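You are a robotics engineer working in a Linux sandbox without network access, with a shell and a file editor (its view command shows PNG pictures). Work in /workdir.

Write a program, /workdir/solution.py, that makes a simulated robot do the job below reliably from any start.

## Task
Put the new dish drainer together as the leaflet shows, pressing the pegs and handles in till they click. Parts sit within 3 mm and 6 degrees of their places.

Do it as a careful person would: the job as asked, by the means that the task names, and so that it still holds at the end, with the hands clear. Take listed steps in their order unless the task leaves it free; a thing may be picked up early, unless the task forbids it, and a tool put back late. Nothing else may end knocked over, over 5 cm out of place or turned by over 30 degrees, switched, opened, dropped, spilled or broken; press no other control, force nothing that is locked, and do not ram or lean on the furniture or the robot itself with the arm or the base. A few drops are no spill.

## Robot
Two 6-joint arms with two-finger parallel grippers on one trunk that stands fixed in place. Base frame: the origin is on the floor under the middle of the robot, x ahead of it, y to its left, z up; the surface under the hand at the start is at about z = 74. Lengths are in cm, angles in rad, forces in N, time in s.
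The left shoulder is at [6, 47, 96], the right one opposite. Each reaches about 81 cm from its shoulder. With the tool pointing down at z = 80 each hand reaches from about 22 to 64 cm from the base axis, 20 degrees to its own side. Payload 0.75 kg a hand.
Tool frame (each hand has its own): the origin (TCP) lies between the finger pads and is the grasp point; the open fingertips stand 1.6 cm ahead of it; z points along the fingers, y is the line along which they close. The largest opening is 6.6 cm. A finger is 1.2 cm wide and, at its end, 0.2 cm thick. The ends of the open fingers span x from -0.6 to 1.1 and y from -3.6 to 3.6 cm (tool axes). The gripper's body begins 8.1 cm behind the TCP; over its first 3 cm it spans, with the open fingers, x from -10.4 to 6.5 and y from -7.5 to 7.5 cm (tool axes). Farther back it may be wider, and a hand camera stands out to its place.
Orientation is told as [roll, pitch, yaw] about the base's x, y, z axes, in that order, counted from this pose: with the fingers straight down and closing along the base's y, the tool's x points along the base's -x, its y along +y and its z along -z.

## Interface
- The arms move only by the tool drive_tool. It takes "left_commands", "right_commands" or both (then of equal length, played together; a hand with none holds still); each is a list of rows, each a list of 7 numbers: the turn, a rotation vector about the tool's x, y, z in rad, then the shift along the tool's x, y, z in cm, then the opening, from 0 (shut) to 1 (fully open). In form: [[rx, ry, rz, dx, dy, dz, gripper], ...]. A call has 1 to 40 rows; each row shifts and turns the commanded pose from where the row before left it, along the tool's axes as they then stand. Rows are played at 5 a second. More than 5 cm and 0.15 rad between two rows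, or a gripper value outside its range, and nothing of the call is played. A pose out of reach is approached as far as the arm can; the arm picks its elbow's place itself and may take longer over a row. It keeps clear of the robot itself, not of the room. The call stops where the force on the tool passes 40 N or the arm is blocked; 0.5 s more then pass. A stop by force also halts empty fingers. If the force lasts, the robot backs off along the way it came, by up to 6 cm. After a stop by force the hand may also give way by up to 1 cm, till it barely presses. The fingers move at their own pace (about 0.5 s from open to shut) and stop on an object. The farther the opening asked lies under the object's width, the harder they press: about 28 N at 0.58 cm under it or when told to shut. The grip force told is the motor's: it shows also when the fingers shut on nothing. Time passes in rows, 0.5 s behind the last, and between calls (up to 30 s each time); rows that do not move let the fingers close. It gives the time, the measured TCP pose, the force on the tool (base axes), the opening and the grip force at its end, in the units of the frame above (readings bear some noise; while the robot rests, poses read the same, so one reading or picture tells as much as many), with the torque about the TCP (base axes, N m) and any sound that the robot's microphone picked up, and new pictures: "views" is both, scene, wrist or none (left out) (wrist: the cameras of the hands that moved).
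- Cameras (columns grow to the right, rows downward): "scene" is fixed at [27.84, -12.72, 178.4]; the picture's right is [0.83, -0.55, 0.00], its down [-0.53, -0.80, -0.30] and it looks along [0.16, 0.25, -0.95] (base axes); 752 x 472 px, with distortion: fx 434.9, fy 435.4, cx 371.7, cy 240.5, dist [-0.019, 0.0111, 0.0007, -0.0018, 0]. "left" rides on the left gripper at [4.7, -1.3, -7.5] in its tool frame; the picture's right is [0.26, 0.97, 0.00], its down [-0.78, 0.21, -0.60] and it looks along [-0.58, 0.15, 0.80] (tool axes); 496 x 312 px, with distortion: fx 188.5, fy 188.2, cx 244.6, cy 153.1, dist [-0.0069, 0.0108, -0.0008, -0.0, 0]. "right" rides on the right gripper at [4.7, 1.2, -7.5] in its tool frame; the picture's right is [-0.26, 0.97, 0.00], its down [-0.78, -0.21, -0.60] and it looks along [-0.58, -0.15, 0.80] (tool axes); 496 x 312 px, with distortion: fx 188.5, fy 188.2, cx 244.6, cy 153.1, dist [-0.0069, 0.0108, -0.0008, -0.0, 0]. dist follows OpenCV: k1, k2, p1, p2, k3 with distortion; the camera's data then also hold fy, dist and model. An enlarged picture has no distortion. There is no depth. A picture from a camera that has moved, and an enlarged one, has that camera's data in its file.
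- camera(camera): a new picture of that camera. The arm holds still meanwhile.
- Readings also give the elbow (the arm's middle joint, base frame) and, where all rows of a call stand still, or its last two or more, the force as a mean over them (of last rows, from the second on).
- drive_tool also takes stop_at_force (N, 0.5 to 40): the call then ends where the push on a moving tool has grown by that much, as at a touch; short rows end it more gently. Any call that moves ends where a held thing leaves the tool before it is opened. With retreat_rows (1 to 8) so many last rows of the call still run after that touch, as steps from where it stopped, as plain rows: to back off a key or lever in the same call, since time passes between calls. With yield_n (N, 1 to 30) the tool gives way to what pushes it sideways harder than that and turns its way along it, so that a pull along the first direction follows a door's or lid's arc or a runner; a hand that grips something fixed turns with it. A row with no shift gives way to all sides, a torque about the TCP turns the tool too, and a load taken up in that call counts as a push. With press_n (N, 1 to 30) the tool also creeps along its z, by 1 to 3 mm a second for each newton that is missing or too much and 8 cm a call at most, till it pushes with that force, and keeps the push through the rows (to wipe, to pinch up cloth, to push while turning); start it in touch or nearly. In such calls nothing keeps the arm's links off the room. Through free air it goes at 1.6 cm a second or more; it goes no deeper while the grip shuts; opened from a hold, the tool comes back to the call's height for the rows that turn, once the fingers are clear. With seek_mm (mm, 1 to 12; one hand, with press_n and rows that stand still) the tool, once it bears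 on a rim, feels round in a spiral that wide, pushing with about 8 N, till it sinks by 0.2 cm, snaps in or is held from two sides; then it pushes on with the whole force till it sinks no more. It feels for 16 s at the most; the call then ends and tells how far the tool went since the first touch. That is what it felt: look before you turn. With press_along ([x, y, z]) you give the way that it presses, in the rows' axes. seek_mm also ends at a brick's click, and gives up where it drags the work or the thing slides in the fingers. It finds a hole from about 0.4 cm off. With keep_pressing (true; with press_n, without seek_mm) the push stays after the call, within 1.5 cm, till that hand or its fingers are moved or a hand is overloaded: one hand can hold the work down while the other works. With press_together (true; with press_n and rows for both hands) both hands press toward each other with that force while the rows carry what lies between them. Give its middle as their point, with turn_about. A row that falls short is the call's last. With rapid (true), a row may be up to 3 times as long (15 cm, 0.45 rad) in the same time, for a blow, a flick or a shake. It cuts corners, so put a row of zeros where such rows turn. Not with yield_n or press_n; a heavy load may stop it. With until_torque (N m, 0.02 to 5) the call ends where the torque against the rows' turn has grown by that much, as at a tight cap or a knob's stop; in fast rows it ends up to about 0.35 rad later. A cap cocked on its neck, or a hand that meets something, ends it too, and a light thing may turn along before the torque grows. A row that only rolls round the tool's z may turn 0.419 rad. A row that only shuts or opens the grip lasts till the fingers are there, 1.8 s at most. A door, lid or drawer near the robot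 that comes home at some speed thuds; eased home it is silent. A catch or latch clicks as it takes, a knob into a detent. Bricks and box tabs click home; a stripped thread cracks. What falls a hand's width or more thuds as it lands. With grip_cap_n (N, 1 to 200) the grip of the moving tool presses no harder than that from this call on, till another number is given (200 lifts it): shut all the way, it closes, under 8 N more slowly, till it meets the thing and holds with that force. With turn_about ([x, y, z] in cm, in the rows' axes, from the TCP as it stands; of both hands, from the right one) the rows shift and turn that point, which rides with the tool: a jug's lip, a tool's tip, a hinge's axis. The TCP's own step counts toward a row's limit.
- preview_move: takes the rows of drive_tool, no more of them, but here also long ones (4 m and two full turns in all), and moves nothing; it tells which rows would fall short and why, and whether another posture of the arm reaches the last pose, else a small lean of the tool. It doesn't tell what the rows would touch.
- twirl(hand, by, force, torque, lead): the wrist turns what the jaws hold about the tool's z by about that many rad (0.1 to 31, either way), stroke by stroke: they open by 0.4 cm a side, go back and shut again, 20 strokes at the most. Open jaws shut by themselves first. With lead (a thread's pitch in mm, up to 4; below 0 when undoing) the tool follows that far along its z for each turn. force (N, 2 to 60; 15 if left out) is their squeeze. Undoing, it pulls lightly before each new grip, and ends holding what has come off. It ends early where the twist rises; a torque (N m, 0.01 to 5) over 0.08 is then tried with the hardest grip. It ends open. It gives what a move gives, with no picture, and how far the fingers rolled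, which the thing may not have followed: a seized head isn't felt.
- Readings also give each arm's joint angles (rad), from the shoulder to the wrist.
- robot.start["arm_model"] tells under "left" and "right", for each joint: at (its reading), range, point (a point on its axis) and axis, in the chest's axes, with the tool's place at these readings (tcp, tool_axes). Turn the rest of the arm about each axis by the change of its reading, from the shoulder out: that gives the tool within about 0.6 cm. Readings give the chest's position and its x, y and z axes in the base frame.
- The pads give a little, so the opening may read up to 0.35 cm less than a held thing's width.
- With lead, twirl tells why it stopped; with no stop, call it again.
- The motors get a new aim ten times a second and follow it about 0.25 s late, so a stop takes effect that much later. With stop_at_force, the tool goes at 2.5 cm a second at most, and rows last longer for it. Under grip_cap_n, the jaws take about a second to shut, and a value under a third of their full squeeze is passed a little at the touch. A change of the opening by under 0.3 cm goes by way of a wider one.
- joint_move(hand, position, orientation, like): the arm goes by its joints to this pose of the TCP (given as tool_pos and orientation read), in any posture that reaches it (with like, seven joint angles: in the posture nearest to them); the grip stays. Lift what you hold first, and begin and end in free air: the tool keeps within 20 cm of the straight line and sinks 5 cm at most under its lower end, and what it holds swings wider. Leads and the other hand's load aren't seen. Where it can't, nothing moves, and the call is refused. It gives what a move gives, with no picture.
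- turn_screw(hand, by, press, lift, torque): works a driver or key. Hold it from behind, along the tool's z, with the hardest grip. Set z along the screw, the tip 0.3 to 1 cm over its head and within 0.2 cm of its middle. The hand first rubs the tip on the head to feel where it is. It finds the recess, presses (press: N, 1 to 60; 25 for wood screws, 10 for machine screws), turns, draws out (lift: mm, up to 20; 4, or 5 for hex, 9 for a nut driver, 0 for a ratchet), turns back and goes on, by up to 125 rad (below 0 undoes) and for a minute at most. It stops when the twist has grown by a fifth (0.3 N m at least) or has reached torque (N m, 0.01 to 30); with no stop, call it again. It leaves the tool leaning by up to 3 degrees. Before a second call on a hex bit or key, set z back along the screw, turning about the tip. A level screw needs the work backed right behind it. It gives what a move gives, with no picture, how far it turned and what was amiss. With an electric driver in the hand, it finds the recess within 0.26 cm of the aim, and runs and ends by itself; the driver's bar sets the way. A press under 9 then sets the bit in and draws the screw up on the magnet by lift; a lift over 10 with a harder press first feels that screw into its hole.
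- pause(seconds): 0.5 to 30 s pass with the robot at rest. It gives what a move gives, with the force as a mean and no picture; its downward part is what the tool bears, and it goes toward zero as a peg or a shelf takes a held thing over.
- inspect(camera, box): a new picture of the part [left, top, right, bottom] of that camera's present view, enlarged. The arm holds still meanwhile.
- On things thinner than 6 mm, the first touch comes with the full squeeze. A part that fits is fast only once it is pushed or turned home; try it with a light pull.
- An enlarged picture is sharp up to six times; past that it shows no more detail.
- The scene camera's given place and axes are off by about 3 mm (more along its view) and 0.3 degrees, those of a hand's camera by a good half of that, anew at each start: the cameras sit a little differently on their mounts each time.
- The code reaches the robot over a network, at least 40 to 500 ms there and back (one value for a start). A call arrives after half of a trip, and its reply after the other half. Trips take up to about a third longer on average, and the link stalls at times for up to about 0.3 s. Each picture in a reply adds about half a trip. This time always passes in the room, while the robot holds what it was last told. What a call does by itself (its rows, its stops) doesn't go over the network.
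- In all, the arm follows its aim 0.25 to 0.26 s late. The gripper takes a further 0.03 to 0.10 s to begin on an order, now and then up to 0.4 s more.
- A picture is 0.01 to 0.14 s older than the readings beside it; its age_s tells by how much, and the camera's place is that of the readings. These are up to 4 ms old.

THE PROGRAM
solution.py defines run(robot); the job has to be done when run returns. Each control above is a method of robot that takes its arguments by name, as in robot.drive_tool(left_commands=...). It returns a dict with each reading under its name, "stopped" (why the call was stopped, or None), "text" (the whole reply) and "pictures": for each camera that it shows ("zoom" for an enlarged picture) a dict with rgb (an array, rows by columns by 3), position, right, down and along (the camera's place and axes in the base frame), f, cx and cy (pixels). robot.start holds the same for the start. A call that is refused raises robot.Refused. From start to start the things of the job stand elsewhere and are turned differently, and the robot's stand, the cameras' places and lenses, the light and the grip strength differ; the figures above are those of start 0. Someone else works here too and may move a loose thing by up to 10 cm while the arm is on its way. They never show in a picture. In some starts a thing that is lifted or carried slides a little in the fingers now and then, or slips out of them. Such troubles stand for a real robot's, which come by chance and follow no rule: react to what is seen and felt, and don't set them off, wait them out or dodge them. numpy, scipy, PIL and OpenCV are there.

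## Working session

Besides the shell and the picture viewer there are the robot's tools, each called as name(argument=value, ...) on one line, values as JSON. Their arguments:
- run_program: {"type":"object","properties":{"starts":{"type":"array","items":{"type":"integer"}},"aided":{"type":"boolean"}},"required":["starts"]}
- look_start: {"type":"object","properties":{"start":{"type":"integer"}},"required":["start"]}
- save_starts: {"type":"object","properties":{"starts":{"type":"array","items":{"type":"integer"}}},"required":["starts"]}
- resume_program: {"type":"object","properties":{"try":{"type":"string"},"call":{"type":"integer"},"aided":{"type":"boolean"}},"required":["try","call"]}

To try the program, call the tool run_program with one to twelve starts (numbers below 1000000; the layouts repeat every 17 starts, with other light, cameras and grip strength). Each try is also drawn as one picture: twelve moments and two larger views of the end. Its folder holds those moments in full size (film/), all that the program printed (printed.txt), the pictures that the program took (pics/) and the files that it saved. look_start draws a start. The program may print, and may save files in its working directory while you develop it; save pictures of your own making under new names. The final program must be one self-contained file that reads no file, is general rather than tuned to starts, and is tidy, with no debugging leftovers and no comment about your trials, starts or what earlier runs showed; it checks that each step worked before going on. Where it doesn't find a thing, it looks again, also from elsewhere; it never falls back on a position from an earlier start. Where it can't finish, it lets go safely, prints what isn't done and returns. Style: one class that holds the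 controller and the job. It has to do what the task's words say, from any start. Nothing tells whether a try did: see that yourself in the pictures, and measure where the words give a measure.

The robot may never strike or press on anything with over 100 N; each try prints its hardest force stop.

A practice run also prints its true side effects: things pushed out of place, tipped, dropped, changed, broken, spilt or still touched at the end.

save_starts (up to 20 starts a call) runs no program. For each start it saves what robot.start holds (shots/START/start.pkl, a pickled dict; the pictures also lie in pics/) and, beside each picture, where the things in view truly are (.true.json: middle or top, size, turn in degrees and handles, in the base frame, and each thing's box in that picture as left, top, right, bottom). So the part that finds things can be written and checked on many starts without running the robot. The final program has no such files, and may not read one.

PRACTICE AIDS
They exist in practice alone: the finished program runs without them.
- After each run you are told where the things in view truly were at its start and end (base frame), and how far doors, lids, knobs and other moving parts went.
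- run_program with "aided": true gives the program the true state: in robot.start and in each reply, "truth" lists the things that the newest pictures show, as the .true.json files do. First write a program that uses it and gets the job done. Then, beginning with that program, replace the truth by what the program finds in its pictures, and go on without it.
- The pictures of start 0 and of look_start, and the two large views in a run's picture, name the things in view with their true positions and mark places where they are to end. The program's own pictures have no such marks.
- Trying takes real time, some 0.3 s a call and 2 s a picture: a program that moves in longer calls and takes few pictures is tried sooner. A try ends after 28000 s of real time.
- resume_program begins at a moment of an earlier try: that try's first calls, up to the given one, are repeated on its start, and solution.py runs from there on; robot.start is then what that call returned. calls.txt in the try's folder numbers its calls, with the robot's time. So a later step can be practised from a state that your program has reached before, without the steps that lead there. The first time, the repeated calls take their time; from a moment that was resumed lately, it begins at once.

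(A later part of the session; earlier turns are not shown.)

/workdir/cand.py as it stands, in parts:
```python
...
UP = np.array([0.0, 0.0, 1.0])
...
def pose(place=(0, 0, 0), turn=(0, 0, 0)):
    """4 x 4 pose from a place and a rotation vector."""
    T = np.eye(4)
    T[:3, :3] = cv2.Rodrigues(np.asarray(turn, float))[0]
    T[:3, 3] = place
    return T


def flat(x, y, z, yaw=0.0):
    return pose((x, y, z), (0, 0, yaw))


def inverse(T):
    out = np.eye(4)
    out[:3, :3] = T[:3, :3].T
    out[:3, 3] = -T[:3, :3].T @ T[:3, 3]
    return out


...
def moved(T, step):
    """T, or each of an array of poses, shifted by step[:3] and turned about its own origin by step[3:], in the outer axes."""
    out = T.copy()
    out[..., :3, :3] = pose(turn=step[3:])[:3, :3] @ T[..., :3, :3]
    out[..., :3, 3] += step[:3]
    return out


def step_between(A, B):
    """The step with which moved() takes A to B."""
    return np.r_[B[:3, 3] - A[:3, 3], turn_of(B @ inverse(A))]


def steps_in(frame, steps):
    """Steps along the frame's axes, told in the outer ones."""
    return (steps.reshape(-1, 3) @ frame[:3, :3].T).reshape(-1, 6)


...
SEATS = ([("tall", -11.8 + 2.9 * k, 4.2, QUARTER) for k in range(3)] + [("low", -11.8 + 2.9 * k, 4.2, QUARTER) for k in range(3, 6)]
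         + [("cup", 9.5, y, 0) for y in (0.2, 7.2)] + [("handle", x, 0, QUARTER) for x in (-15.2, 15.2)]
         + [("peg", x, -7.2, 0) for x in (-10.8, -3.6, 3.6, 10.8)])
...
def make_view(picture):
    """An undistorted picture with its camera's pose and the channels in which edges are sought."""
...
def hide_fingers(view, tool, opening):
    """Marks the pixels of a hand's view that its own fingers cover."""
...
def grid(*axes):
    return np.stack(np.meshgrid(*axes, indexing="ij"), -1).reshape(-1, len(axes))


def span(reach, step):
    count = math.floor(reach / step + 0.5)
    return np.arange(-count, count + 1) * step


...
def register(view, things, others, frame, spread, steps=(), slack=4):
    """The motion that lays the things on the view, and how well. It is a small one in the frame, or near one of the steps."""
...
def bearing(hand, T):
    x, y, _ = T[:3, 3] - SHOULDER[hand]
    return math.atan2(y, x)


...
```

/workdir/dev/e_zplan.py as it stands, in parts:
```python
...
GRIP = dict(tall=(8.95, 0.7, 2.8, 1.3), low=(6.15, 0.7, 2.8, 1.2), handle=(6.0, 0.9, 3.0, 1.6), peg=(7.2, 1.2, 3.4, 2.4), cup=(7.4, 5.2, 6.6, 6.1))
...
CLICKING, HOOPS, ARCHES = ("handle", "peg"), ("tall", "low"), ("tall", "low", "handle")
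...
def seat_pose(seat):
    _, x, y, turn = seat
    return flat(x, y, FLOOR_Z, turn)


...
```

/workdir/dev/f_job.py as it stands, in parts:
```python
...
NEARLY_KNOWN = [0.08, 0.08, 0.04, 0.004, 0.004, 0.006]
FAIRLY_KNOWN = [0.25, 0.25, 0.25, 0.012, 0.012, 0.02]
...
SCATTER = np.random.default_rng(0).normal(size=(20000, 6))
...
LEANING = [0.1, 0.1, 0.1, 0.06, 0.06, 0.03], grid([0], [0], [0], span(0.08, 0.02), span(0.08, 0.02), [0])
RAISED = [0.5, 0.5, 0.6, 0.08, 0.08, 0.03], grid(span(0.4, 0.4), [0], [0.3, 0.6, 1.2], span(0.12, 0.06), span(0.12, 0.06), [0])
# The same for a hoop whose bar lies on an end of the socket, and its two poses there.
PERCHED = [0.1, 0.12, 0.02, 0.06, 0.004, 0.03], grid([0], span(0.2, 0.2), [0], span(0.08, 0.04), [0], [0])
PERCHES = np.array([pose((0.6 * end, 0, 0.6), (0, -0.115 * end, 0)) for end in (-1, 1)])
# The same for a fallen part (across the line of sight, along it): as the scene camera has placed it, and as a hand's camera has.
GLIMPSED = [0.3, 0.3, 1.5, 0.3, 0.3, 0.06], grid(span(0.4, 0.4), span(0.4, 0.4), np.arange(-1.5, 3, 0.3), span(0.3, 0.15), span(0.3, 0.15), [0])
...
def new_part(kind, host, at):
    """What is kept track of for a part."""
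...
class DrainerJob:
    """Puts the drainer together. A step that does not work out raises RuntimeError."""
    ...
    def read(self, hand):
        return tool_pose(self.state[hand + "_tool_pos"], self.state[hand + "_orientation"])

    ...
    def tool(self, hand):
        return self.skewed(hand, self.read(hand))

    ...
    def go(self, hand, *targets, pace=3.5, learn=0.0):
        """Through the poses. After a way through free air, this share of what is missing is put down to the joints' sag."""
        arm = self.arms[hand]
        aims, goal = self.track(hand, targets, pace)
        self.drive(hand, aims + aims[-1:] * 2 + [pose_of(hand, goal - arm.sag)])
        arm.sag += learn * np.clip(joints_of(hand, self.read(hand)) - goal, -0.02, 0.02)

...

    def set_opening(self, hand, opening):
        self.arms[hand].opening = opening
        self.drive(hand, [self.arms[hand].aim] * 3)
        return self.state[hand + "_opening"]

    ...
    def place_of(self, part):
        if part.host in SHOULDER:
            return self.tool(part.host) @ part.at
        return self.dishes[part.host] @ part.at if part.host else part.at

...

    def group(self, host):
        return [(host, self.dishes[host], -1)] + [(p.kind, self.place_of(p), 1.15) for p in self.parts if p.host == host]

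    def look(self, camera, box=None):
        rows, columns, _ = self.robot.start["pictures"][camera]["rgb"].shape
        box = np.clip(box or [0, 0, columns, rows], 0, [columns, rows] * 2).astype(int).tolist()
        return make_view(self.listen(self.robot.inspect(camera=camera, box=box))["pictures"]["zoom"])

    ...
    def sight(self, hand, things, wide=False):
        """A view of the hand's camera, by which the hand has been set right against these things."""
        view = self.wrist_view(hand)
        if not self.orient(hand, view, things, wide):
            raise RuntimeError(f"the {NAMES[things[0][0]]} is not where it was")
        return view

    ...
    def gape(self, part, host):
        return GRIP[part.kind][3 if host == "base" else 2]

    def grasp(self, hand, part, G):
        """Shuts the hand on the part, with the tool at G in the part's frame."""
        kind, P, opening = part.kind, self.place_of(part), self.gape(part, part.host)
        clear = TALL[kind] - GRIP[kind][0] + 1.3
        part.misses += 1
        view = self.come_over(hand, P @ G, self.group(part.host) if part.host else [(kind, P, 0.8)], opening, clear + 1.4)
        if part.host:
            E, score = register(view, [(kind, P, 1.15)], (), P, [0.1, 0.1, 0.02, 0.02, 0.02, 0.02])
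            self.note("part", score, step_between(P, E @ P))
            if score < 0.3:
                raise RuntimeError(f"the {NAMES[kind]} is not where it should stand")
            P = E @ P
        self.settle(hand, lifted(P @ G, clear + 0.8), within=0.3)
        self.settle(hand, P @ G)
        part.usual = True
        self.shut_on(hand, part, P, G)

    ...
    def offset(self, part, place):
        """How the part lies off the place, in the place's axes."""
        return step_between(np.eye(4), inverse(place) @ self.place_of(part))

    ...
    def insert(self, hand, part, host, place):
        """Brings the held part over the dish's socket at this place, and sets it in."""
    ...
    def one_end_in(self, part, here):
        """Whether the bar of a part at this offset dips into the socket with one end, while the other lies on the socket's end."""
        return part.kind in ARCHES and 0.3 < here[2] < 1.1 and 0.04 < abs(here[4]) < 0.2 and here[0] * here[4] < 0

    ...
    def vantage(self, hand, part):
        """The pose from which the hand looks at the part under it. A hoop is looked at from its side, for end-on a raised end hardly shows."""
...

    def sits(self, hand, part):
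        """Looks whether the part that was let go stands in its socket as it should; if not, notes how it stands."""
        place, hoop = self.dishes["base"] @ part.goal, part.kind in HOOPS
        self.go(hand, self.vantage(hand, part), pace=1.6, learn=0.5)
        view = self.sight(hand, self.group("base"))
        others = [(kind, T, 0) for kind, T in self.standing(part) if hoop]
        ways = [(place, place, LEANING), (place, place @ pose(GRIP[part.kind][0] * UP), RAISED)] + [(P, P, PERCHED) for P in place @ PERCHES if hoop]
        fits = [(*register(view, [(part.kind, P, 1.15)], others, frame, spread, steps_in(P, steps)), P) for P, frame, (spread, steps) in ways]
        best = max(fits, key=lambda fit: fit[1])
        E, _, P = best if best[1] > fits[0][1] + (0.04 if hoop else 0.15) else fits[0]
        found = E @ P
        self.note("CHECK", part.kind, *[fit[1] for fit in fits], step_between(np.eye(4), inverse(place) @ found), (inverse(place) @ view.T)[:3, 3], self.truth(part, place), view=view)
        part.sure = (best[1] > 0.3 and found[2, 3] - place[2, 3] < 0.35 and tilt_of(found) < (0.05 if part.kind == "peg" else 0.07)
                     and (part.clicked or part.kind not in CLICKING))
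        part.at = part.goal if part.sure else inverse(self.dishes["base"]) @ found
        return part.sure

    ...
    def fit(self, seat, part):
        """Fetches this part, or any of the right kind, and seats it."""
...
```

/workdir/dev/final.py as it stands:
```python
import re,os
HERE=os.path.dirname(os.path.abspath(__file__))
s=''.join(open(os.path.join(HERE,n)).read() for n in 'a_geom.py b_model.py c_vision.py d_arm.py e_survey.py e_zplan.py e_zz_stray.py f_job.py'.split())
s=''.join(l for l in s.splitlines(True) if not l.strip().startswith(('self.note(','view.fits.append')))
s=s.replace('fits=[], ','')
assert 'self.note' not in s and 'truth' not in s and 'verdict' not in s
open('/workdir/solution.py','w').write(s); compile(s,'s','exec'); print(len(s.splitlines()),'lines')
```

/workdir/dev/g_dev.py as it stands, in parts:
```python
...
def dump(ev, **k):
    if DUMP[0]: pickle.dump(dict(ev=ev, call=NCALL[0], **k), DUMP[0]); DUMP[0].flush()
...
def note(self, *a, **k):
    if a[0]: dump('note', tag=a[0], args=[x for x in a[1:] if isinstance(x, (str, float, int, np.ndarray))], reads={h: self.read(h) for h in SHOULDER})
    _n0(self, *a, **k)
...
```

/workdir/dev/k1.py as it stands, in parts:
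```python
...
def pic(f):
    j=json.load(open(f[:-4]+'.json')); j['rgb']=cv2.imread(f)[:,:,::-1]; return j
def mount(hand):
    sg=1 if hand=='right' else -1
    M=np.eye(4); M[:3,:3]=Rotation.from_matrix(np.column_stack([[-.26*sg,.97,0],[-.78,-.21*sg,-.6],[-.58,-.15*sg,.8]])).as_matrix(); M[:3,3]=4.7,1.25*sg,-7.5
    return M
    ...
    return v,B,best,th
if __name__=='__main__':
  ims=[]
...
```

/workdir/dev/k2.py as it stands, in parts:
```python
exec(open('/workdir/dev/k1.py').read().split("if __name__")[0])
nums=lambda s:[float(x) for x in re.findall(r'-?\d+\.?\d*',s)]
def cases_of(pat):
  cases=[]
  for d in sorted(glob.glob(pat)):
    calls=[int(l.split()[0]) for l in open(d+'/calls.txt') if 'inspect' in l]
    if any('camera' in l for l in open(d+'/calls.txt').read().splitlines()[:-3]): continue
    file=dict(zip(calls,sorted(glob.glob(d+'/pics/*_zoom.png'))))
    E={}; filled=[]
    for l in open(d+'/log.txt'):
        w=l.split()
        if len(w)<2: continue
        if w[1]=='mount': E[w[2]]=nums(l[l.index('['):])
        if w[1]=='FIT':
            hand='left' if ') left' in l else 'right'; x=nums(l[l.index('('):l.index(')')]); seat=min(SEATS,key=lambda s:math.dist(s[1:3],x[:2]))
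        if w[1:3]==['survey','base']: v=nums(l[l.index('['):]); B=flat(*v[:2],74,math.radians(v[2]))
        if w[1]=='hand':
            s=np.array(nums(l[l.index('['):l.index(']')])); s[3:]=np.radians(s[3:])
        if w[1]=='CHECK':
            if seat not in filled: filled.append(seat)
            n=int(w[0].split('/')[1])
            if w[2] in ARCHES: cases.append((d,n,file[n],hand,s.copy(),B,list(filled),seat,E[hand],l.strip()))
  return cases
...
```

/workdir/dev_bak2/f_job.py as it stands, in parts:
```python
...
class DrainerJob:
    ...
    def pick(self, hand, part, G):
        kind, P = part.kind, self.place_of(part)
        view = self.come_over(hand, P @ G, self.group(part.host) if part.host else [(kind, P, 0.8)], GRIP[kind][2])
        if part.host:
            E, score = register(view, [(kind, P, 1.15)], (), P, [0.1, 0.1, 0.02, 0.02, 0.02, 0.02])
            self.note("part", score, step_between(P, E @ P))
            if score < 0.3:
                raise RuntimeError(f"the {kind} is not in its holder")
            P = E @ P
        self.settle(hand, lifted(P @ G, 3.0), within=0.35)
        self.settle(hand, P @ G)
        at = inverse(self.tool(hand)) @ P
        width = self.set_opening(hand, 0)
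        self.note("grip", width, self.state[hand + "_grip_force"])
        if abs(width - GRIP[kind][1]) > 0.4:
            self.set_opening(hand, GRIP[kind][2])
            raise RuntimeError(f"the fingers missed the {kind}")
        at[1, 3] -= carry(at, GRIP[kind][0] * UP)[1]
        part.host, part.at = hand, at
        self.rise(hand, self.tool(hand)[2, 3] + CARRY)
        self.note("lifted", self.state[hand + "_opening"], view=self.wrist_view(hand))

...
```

```bash
cd /workdir && cat > dev/k4.py <<'E'
exec(open('/workdir/dev/k1.py').read().split("if __name__")[0])
from multiprocessing import Pool
cv2.setNumThreads(1)
nums=lambda s:[float(x) for x in re.findall(r'-?\d+\.?\d*',s)]
cases=[]
for d in sorted(glob.glob('runs/049_start*')):
    calls=[int(l.split()[0]) for l in open(d+'/calls.txt') if 'inspect' in l]
    if any('camera' in l for l in open(d+'/calls.txt').read().splitlines()[:-3]): print('skip',d); continue
    file=dict(zip(calls,sorted(glob.glob(d+'/pics/*_zoom.png'))))
    E={}; filled=[]; s=None
    for l in open(d+'/log.txt'):
        w=l.split()
        if len(w)<2: continue
        if w[1]=='mount': E[w[2]]=nums(l[l.index('['):])
        if w[1]=='FIT':
            hand='left' if ') left' in l else 'right'; x=nums(l[l.index('('):l.index(')')]); seat=min(SEATS,key=lambda s:math.dist(s[1:3],x[:2]))
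        if w[1]=='REVISIT': hand=w[3]
        if w[1:3]==['survey','base']: v=nums(l[l.index('['):]); B=flat(*v[:2],74,math.radians(v[2]))
        if w[1]=='hand':
            prev=s; s=np.array(nums(l[l.index('['):l.index(']')])); s[3:]=np.radians(s[3:])
        if w[1]=='CHECK':
            if seat not in filled: filled.append(seat)
            n=int(w[0].split('/')[1])
            if 'TRUE' in l: cases.append((d,n,file[n],hand,prev.copy(),B,list(filled),seat,E[hand],l.strip()))
def one(c):
    d,n,f,hand,sk,B,filled,seat,E0,l=c; kind=seat[0]; place=B@seat_pose(seat); out=[]
    others=[(s[0],B@seat_pose(s),1.15) for s in filled if s!=seat]; th=[('base',B,-1)]+others
    v=make_view(pic(f)); M=mount(hand)
    v.read=v.T@inverse(M); turn=flat(0,0,0,bearing(hand,v.read))[:3,:3]
    v.tool=moved(v.read,(sk.reshape(2,3)@turn.T).ravel()); v.T=v.tool@inverse(pose(E0))@M
    hide_fingers(v,v.tool,GRIP[kind][3]); best=-1
    for search in [(NEARLY_KNOWN,),(FAIRLY_KNOWN, SCATTER[:5000] * FAIRLY_KNOWN, 3)]:
        E,s=register(v,th,(),pose(v.tool[:3,3]),*search)
        if s>best+0.05: v.tool,v.T,best=inverse(E)@v.tool,inverse(E)@v.T,s
        if best>0.72: break
    for variant in range(2):
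        if variant: E,best=register(v,th,[(kind,place,0)],pose(v.tool[:3,3]),FAIRLY_KNOWN); v.T=inverse(E)@v.T
        PER=[0.25,0.12,0.02,0.06,0.004,0.03],grid(span(.36,.18),span(.2,.2),[0],span(.08,.04),[0],[0])
        ways=[(place,place,LEANING),(place,place@pose(GRIP[kind][0]*UP),RAISED)]+[(P,P,PER) for P in place@np.array([pose((0.75*e,0,0.63),(0,-0.12*e,0)) for e in (-1,1)])]
        fits=[(*register(v,[(kind,P,1.15)],others,fr,sp,steps_in(P,st)),P) for P,fr,(sp,st) in ways]
        k=2+int(fits[3][1]>fits[2][1])
        out.append([best]+[f[1] for f in fits]+[step_between(np.eye(4),inverse(place)@fits[k][0]@fits[k][2])[0],(fits[1][0]@place)[2,3]-place[2,3]])
    t=nums(l[l.index('TRUE'):]); cam=nums(l[l.index('] [')+2:])[0]; sg=np.sign(cam*(inverse(place)@v.T)[0,3])
    return d[-3:],n,kind,t[0]*sg,t[2],np.array(out)
if __name__=='__main__':
    R=Pool(2).map(one,cases); pickle.dump(R,open('/tmp/k4.pkl','wb'))
    for var in range(2):
      print('variant',var,'base score min',min(r[5][var,0] for r in R))
      for kind in HOOPS:
        for per in (0,1):
            L=[r for r in R if r[2]==kind and (r[4]>0.3)==per]; S=np.array([r[5][var] for r in L])
            print(kind,per,len(L),'perch-lean',np.sort(S[:,3:5].max(1)-S[:,1])[[0,1,2,3,4,-5,-4,-3,-2,-1]],'raised-best',np.sort(S[:,2]-S[:,[1,3,4]].max(1))[-4:])
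            if per: print('   x err',np.sort([r[5][var,5]-np.sign(r[5][var,5])*(0.41 if kind=='low' else 0.58)-r[3] for r in L]))
E
time OMP_NUM_THREADS=1 OPENBLAS_NUM_THREADS=1 python dev/k4.py
```

```text
skip runs/049_start167
variant 0 base score min 0.41482921983080795
tall 0 44 perch-lean [-0.53 -0.52 -0.5  -0.49 -0.46 -0.18 -0.16 -0.14 -0.09 -0.08] raised-best [0.09 0.1  0.1  0.14]
tall 1 19 perch-lean [0.31 0.33 0.33 0.35 0.36 0.49 0.5  0.51 0.53 0.56] raised-best [0.06 0.07 0.07 0.08]
   x err [-0.2  -0.19 -0.18 -0.15 -0.13 -0.1  -0.08 -0.08 -0.07 -0.05 -0.05 -0.04 -0.01  0.02  0.03  0.03  0.03  0.05  0.14]
low 0 28 perch-lean [-0.36 -0.25 -0.24 -0.24 -0.24 -0.08 -0.07 -0.07 -0.06 -0.02] raised-best [0.02 0.02 0.03 0.04]
low 1 33 perch-lean [0.06 0.07 0.08 0.1  0.11 0.36 0.36 0.4  0.5  0.6 ] raised-best [0.03 0.06 0.08 0.09]
   x err [-0.14 -0.12 -0.12 -0.12 -0.12 -0.11 -0.1  -0.09 -0.08 -0.08 -0.06 -0.06 -0.06 -0.05 -0.05 -0.05 -0.03 -0.01 -0.01 -0.01  0.01  0.03  0.04  0.05  0.06  0.07  0.07  0.14  0.17  0.2   0.26  0.34  0.35]
variant 1 base score min 0.49354453038913554
tall 0 44 perch-lean [-0.55 -0.54 -0.51 -0.51 -0.46 -0.16 -0.13 -0.12 -0.1  -0.06] raised-best [0.09 0.1  0.1  0.12]
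tall 1 19 perch-lean [0.31 0.32 0.34 0.35 0.38 0.47 0.48 0.48 0.51 0.52] raised-best [0.06 0.07 0.07 0.08]
   x err [-0.19 -0.13 -0.12 -0.12 -0.08 -0.08 -0.08 -0.08 -0.07 -0.05 -0.03 -0.03 -0.01  0.    0.01  0.03  0.03  0.05  0.13]
low 0 28 perch-lean [-0.36 -0.26 -0.24 -0.24 -0.24 -0.08 -0.08 -0.07 -0.06 -0.05] raised-best [0.02 0.03 0.03 0.04]
low 1 33 perch-lean [0.06 0.07 0.08 0.09 0.1  0.36 0.38 0.4  0.49 0.6 ] raised-best [0.04 0.05 0.08 0.09]
   x err [-0.15 -0.15 -0.14 -0.13 -0.13 -0.13 -0.12 -0.11 -0.1  -0.09 -0.09 -0.07 -0.06 -0.06 -0.06 -0.05 -0.03 -0.03 -0.01 -0.01 -0.    0.01  0.02  0.02  0.05  0.06  0.07  0.14  0.17  0.2   0.26  0.34  0.37]
real	0m28.515s
user	0m54.044s
sys	0m1.127s
```

```bash
cd /workdir && f(){ awk -v a=$2 -v b=$3 '{split($1,x,"/"); if (x[2]>=a && x[2]<=b) print}' runs/049_start$1/log.txt | sed 's/ base \[.*\] [-0-9.]*//' | cut -c1-150; }; f 163 172 181; echo; f 171 172 181; echo; f 161 243 252; echo; f 171 232 236; python - <<'E'
import glob,re,numpy as np
nums=lambda s:[float(x) for x in re.findall(r'-?\d+\.?\d*',s)]
for d in sorted(glob.glob('/workdir/runs/049_*')):
    out='';
    for l in open(d+'/log.txt'):
        w=l.split()
        if len(w)<2: continue
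        if w[1]=='FIT': out+=' | '+w[2][1]
        if w[1]=='rocked': out+=' rock'
        if w[1]=='over': out+=' ins'
        if w[1]=='TROUBLE': out+=' TR'
        if w[1]=='CHECK' and 'TRUE' in l: out+=' %s(%.1f)'%('P' if float(l[l.index(' z '):].split()[1])>.3 else 'ok',nums(l[l.index('['):l.index(']')])[2])
    print(d[-3:],out)
E
```

```text
286/172 hand base 0.66 [-1.13 0.47 -0.22 | -6.8 -1.3 8.4] #42
286/172 CHECK low 0.80 0.91 0.48 0.94 [0.59 0.05 0.60 | -0.4 -6.6 0.4] [-15.15   8.1   18.75] TRUE d [0.15 0.02] z 0.8 yaw 1 tilt 7 #43
289/174 hand base 0.66 [-1.00 0.68 -0.23 | -7.4 -1.3 7.2] #44
292/176 hand base 0.62 [-1.05 0.79 -0.30 | -7.3 -1.5 7.5] #45
292/176 part 0.93 [-0.00 -0.09 0.00 | -0.1 -0.0 -0.5] 
294/177 settle [ 0.06 -0.01  0.05] 
296/178 settle [ 0.14 -0.57  1.43] 
298/179 settle [ 0.16 -0.47  1.43] 
300/180 grip 0.00 18.10 
301/181 TROUBLE the fingers missed the low hoop 

323/172 hand base 0.67 [0.26 0.05 0.07 | -1.0 -0.3 -1.4] #40
323/172 CHECK low 0.75 0.90 0.52 0.91 [0.66 0.08 0.61 | -0.3 -6.6 0.0] [-15.22   8.31  19.25] TRUE d [0.43 0.06] z 0.8 yaw 1 tilt 7 #41
326/174 hand base 0.68 [0.24 0.13 0.10 | -1.2 -0.1 -1.8] #42
329/176 hand base 0.62 [0.27 0.04 0.06 | -1.2 -0.1 -1.7] #43
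329/176 part 0.90 [-0.01 -0.12 0.00 | -0.6 0.1 0.2] 
332/177 settle [ 0.02 -0.06  0.07] 
334/178 settle [ 0.   -0.4   1.35] 
336/179 settle [ 0.02 -0.62  1.36] 
338/180 grip 0.01 23.30 
340/181 TROUBLE the fingers missed the low hoop 

476/243 hand base 0.55 [-0.03 0.69 -0.00 | 2.7 0.8 -2.7] #63
476/243 CHECK low 0.56 0.83 0.56 0.24 [-1.07 0.12 0.51 | 0.4 7.8 -0.0] [-3.92 -6.68 20.96] TRUE d [-0.67  0.08] z 0.8 yaw 0 tilt 7 #64
479/245 hand base 0.63 [-0.02 0.74 0.03 | 2.7 1.0 -2.6] #65
482/247 hand base 0.57 [0.04 0.71 0.01 | 2.7 1.0 -2.8] #66
482/247 part 0.79 [0.02 0.03 0.00 | 0.2 0.0 0.3] 
485/248 settle [ 0.03 -0.01  0.08] 
487/249 settle [ 0.35 -0.41  1.26] 
489/250 settle [ 0.36 -0.45  1.24] 
491/251 grip 0.00 20.20 
492/252 TROUBLE the fingers missed the low hoop 

446/232 hand base 0.69 [0.18 0.20 0.01 | -1.4 0.2 -0.3] #57
446/232 CHECK low 0.65 0.90 0.80 0.48 [-0.57 -0.20 0.10 | -0.9 4.0 1.3] [-16.21   4.27  18.98] TRUE d [-0.79  0.04] z 0.8 yaw 0 tilt 7 #58
449/234 hand base 0.68 [0.21 0.39 0.05 | -1.4 0.1 -0.6] #59
452/236 hand base 0.62 [0.19 0.36 0.04 | -1.4 0.1 -0.3] #60
452/236 part 0.15 [-0.01 -0.06 0.00 | 0.9 -0.1 0.1] 
452/236 TROUBLE the low hoop is not where it should stand 
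160  | t ins ok(0.0) | t ins ok(0.0) | t P(0.6) rock ok(0.0) | l P(0.6) rock ok(-0.0) | l P(0.6) rock ok(0.0) | l P(0.7) rock ok(0.0)
161  | t ins rock ok(0.5) ok(0.0) | t P(0.9) rock ok(0.0) | t P(0.7) rock ok(0.0) | l ins ok(-0.0) | l ins ok(0.0) | l P(0.5) TR P(0.1) P(0.1)
162  | t P(0.6) rock ok(-0.0) | t P(0.6) rock ok(0.4) ins ok(0.5) ok(-0.0) | t P(0.9) rock ok(0.5) ins ok(0.5) ok(0.4) ins ok(0.0) | l P(0.5) rock ok(0.0) | l P(0.5) rock ok(0.0)
163  | t ins ok(0.4) ok(0.0) | t ins ok(0.0) | t ins ok(0.0) | l P(0.6) TR P(0.6) rock ok(0.0) | l P(0.1) P(0.2) | l ins ok(0.0)
164  | t ins rock ok(0.4) ok(-0.0) | t ins ok(0.3) | t P(0.6) rock ok(0.0) | l ins ok(0.0) | l ins ok(-0.0) | l P(0.4) rock ok(0.0)
165  | t P(0.6) rock ok(-0.0) | t P(0.5) rock ok(-0.0) | t ins ok(-0.0) | l ins ok(0.0) | l P(0.5) rock ok(0.0) | l ins ok(0.0)
166  | t ins ok(-0.0) | t ins ok(-0.0) | t ins ok(0.0) | l ins ok(0.0) | l ins ok(0.0) | l P(0.5) rock ok(0.0)
167  | t ins ok(0.0) | t TR TR ok(0.5) ins ins ok(0.4) ok(0.7) ins ok(0.7) | t P(0.2) P(0.3) ins ok(0.0) | l P(0.4) TR P(0.6) rock ok(0.0)
168  | t P(0.6) rock ok(0.0) | t P(0.3) rock ok(0.0) | t P(0.5) rock ok(0.5) ins ok(0.5) ok(0.4) ins ok(0.5) | l P(0.6) rock ok(-0.1) | l P(0.2) rock ok(-0.0) | l P(0.1) P(0.2) P(-0.0) P(0.2) P(-0.1)
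170  | t ins ok(-0.0) | t P(0.6) rock ok(0.0) | t P(0.6) rock ok(0.0) | l P(0.6) rock ok(0.0) | l P(0.8) rock ok(0.0) | l P(0.3) rock ok(0.0)
171  | t ins ok(0.0) | t P(0.3) rock ok(-0.0) | t P(0.5) rock ok(0.0) | l P(0.6) TR P(0.4) rock ok(0.0) | l P(0.1) TR P(-0.0) | l P(0.3) rock ok(0.0)
174  | t P(0.7) rock ok(-0.0) | t P(0.5) rock ok(-0.0) | t P(0.4) rock ok(-0.0) | l P(0.3) rock ok(0.0) | l P(0.3) P(0.6) ins ok(0.0) | l ins ok(0.0)
```

```bash
cd /workdir && python - <<'E'
p='dev/f_job.py'; s=open(p).read()
old=s[s.index("    def sits(self, hand, part):"):s.index('''        part.sure = (best[1] > 0.3''')]
new='''    def sits(self, hand, part):
        """Looks whether the part that was let go stands in its socket as it should; if not, notes how it stands."""
        place, hoop = self.dishes["base"] @ part.goal, part.kind in HOOPS
        self.go(hand, self.vantage(hand, part), pace=1.6, learn=0.5)
        marks = self.group("base", part if hoop else None)
        view = self.sight(hand, marks)

        def fitted(P, frame, way, doubt=0.0):
            E, score = register(view, [(part.kind, P, 1.15)], marks[1:] if hoop else (), frame, way[0], steps_in(P, way[1]))
            return score - doubt, score, E @ P

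        fits = [fitted(place, place, LEANING), fitted(place, place @ pose(GRIP[part.kind][0] * UP), RAISED, 0.2 if hoop else 0.15)]
        fits += [fitted(P, P, PERCHED) for P in place @ PERCHES if hoop]
        found = max(fits, key=lambda fit: fit[0])[2]
        self.note("CHECK", part.kind, *[fit[1] for fit in fits], step_between(np.eye(4), inverse(place) @ found), (inverse(place) @ view.T)[:3, 3], self.truth(part, place), view=view)
'''
s=s.replace(old,new).replace("part.sure = (best[1] > 0.3","part.sure = (max(fit[1] for fit in fits) > 0.3")
s=s.replace('''    def group(self, host):
        return [(host, self.dishes[host], -1)] + [(p.kind, self.place_of(p), 1.15) for p in self.parts if p.host == host]''','''    def group(self, host, but=None):
        return [(host, self.dishes[host], -1)] + [(p.kind, self.place_of(p), 1.15) for p in self.parts if p.host == host and p is not but]''')
a=s.index("PERCHED = "); b=s.index("# The same for a fallen part (across")
s=s[:a]+'''PERCHED = [0.25, 0.12, 0.02, 0.06, 0.004, 0.03], grid(span(0.36, 0.18), span(0.2, 0.2), [0], span(0.08, 0.04), [0], [0])
PERCHES = np.array([pose((0.75 * end, 0, 0.63), (0, -0.12 * end, 0)) for end in (-1, 1)])
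'''+s[b:]
s=s.replace('''        kind, P, opening = part.kind, self.place_of(part), self.gape(part, part.host)
''','''        kind, P = part.kind, self.place_of(part)
        opening = self.gape(part, part.host) + (0.4 if part.host == "base" and kind in HOOPS else 0)
''')
open(p,'w').write(s)
E
python dev/final.py; python dev/lint.py; cp solution.py clean_v6.py; diff clean_v5.py clean_v6.py
cat > dev/k5.py <<'E'
exec(open('/workdir/dev/k4.py').read().split("def one(c)")[0])
sys.path.insert(0,'/workdir'); import clean_v6 as C
def one(c):
    d,n,f,hand,sk,B,filled,seat,E0,l=c
    job=C.DrainerJob.__new__(C.DrainerJob); job.dishes={'base':B}; job.parts=[C.new_part(s[0],'base',seat_pose(s)) for s in filled]; job.troubles=0
    for p in job.parts: p.goal=p.at
    M=mount(hand); job.arms={hand:SimpleNamespace(mount=inverse(pose(E0))@M,told_mount=M,skew=sk)}; job.state={hand+'_opening':GRIP[seat[0]][3]}
    job.look=lambda *a:C.make_view(pic(f)); job.read=lambda h:job.look().T@inverse(M); job.go=lambda *a,**k:None
    part=job.parts[filled.index(seat)]; ok=job.sits(hand,part); here=job.offset(part,B@part.goal)
    return nums(l[l.index('TRUE'):])[2]>0.3, bool(ok), bool(job.one_end_in(part,here))
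if __name__=='__main__':
    import collections; print(collections.Counter(Pool(2).map(one,cases)))
E
OMP_NUM_THREADS=1 OPENBLAS_NUM_THREADS=1 python dev/k5.py; rm -rf __pycache__
```

```text
2216 lines
unused globals {'_'}
unused methods {'__init__'}
unread attrs set()
unknown attrs set()
dups []
763c763
< CLICKING, ARCHES = ("handle", "peg"), ("tall", "low", "handle")
---
> CLICKING, HOOPS, ARCHES = ("handle", "peg"), ("tall", "low"), ("tall", "low", "handle")
775c775
<     styles = grid([0, 0.2, 0.36, 0.5, 0.64][kind == "handle":], [0, -0.12, 0.12] if kind in ("tall", "low") else [0])
---
>     styles = grid([0, 0.2, 0.36, 0.5, 0.64][kind == "handle":], [0, -0.12, 0.12] if kind in HOOPS else [0])
952c952
<                 elif seat[0] in ("tall", "low"):
---
>                 elif seat[0] in HOOPS:
1134a1135,1136
> # The hand stands so far aside to look at a hoop that it has seated.
> STAND_ASIDE = 8.0
1150a1153,1155
> # The same for a hoop whose bar lies on an end of the socket, and its two poses there.
> PERCHED = [0.25, 0.12, 0.02, 0.06, 0.004, 0.03], grid(span(0.36, 0.18), span(0.2, 0.2), [0], span(0.08, 0.04), [0], [0])
> PERCHES = np.array([pose((0.75 * end, 0, 0.63), (0, -0.12 * end, 0)) for end in (-1, 1)])
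1366,1367c1371,1372
<     def group(self, host):
<         return [(host, self.dishes[host], -1)] + [(p.kind, self.place_of(p), 1.15) for p in self.parts if p.host == host]
---
>     def group(self, host, but=None):
>         return [(host, self.dishes[host], -1)] + [(p.kind, self.place_of(p), 1.15) for p in self.parts if p.host == host and p is not but]
1628c1633,1634
<         kind, P, opening = part.kind, self.place_of(part), self.gape(part, part.host)
---
>         kind, P = part.kind, self.place_of(part)
>         opening = self.gape(part, part.host) + (0.4 if part.host == "base" and kind in HOOPS else 0)
1803a1810,1818
>     def vantage(self, hand, part):
>         """The pose from which the hand looks at the part under it. A hoop is looked at from its side, for end-on a raised end hardly shows."""
>         T = self.tool(hand)
>         T = lifted(T, 0, -STAND_BACK * T[:2, 2])
>         if part.kind not in HOOPS:
>             return T
>         tools = np.array([lifted(T, 0, 1.2 * T[:2, 0] + side * (T @ self.arms[hand].mount)[:2, 0]) for side in (-STAND_ASIDE, STAND_ASIDE, 0)])
>         return tools[np.argmin(self.effort(hand, tools, 0) + [0, 0, 10])]
> 
1806,1812c1821,1833
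<         place, T = self.dishes["base"] @ part.goal, self.tool(hand)
<         self.go(hand, lifted(T, 0, -STAND_BACK * T[:2, 2]), pace=1.6, learn=0.5)
<         view, things, top = self.sight(hand, self.group("base")), [(part.kind, place, 1.15)], place @ pose(GRIP[part.kind][0] * UP)
<         E, score = register(view, things, (), place, LEANING[0], steps_in(place, LEANING[1]))
<         raised, raised_score = register(view, things, (), top, RAISED[0], steps_in(place, RAISED[1]))
<         found = (raised if raised_score > score + 0.15 else E) @ place
<         part.sure = (max(score, raised_score) > 0.3 and found[2, 3] - place[2, 3] < 0.35 and tilt_of(found) < (0.05 if part.kind == "peg" else 0.07)
---
>         place, hoop = self.dishes["base"] @ part.goal, part.kind in HOOPS
>         self.go(hand, self.vantage(hand, part), pace=1.6, learn=0.5)
>         marks = self.group("base", part if hoop else None)
>         view = self.sight(hand, marks)
> 
>         def fitted(P, frame, way, doubt=0.0):
>             E, score = register(view, [(part.kind, P, 1.15)], marks[1:] if hoop else (), frame, way[0], steps_in(P, way[1]))
>             return score - doubt, score, E @ P
> 
>         fits = [fitted(place, place, LEANING), fitted(place, place @ pose(GRIP[part.kind][0] * UP), RAISED, 0.2 if hoop else 0.15)]
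>         fits += [fitted(P, P, PERCHED) for P in place @ PERCHES if hoop]
>         found = max(fits, key=lambda fit: fit[0])[2]
>         part.sure = (max(fit[1] for fit in fits) > 0.3 and found[2, 3] - place[2, 3] < 0.35 and tilt_of(found) < (0.05 if part.kind == "peg" else 0.07)
skip runs/049_start167
Counter({(False, True, False): 72, (True, False, True): 52})
```

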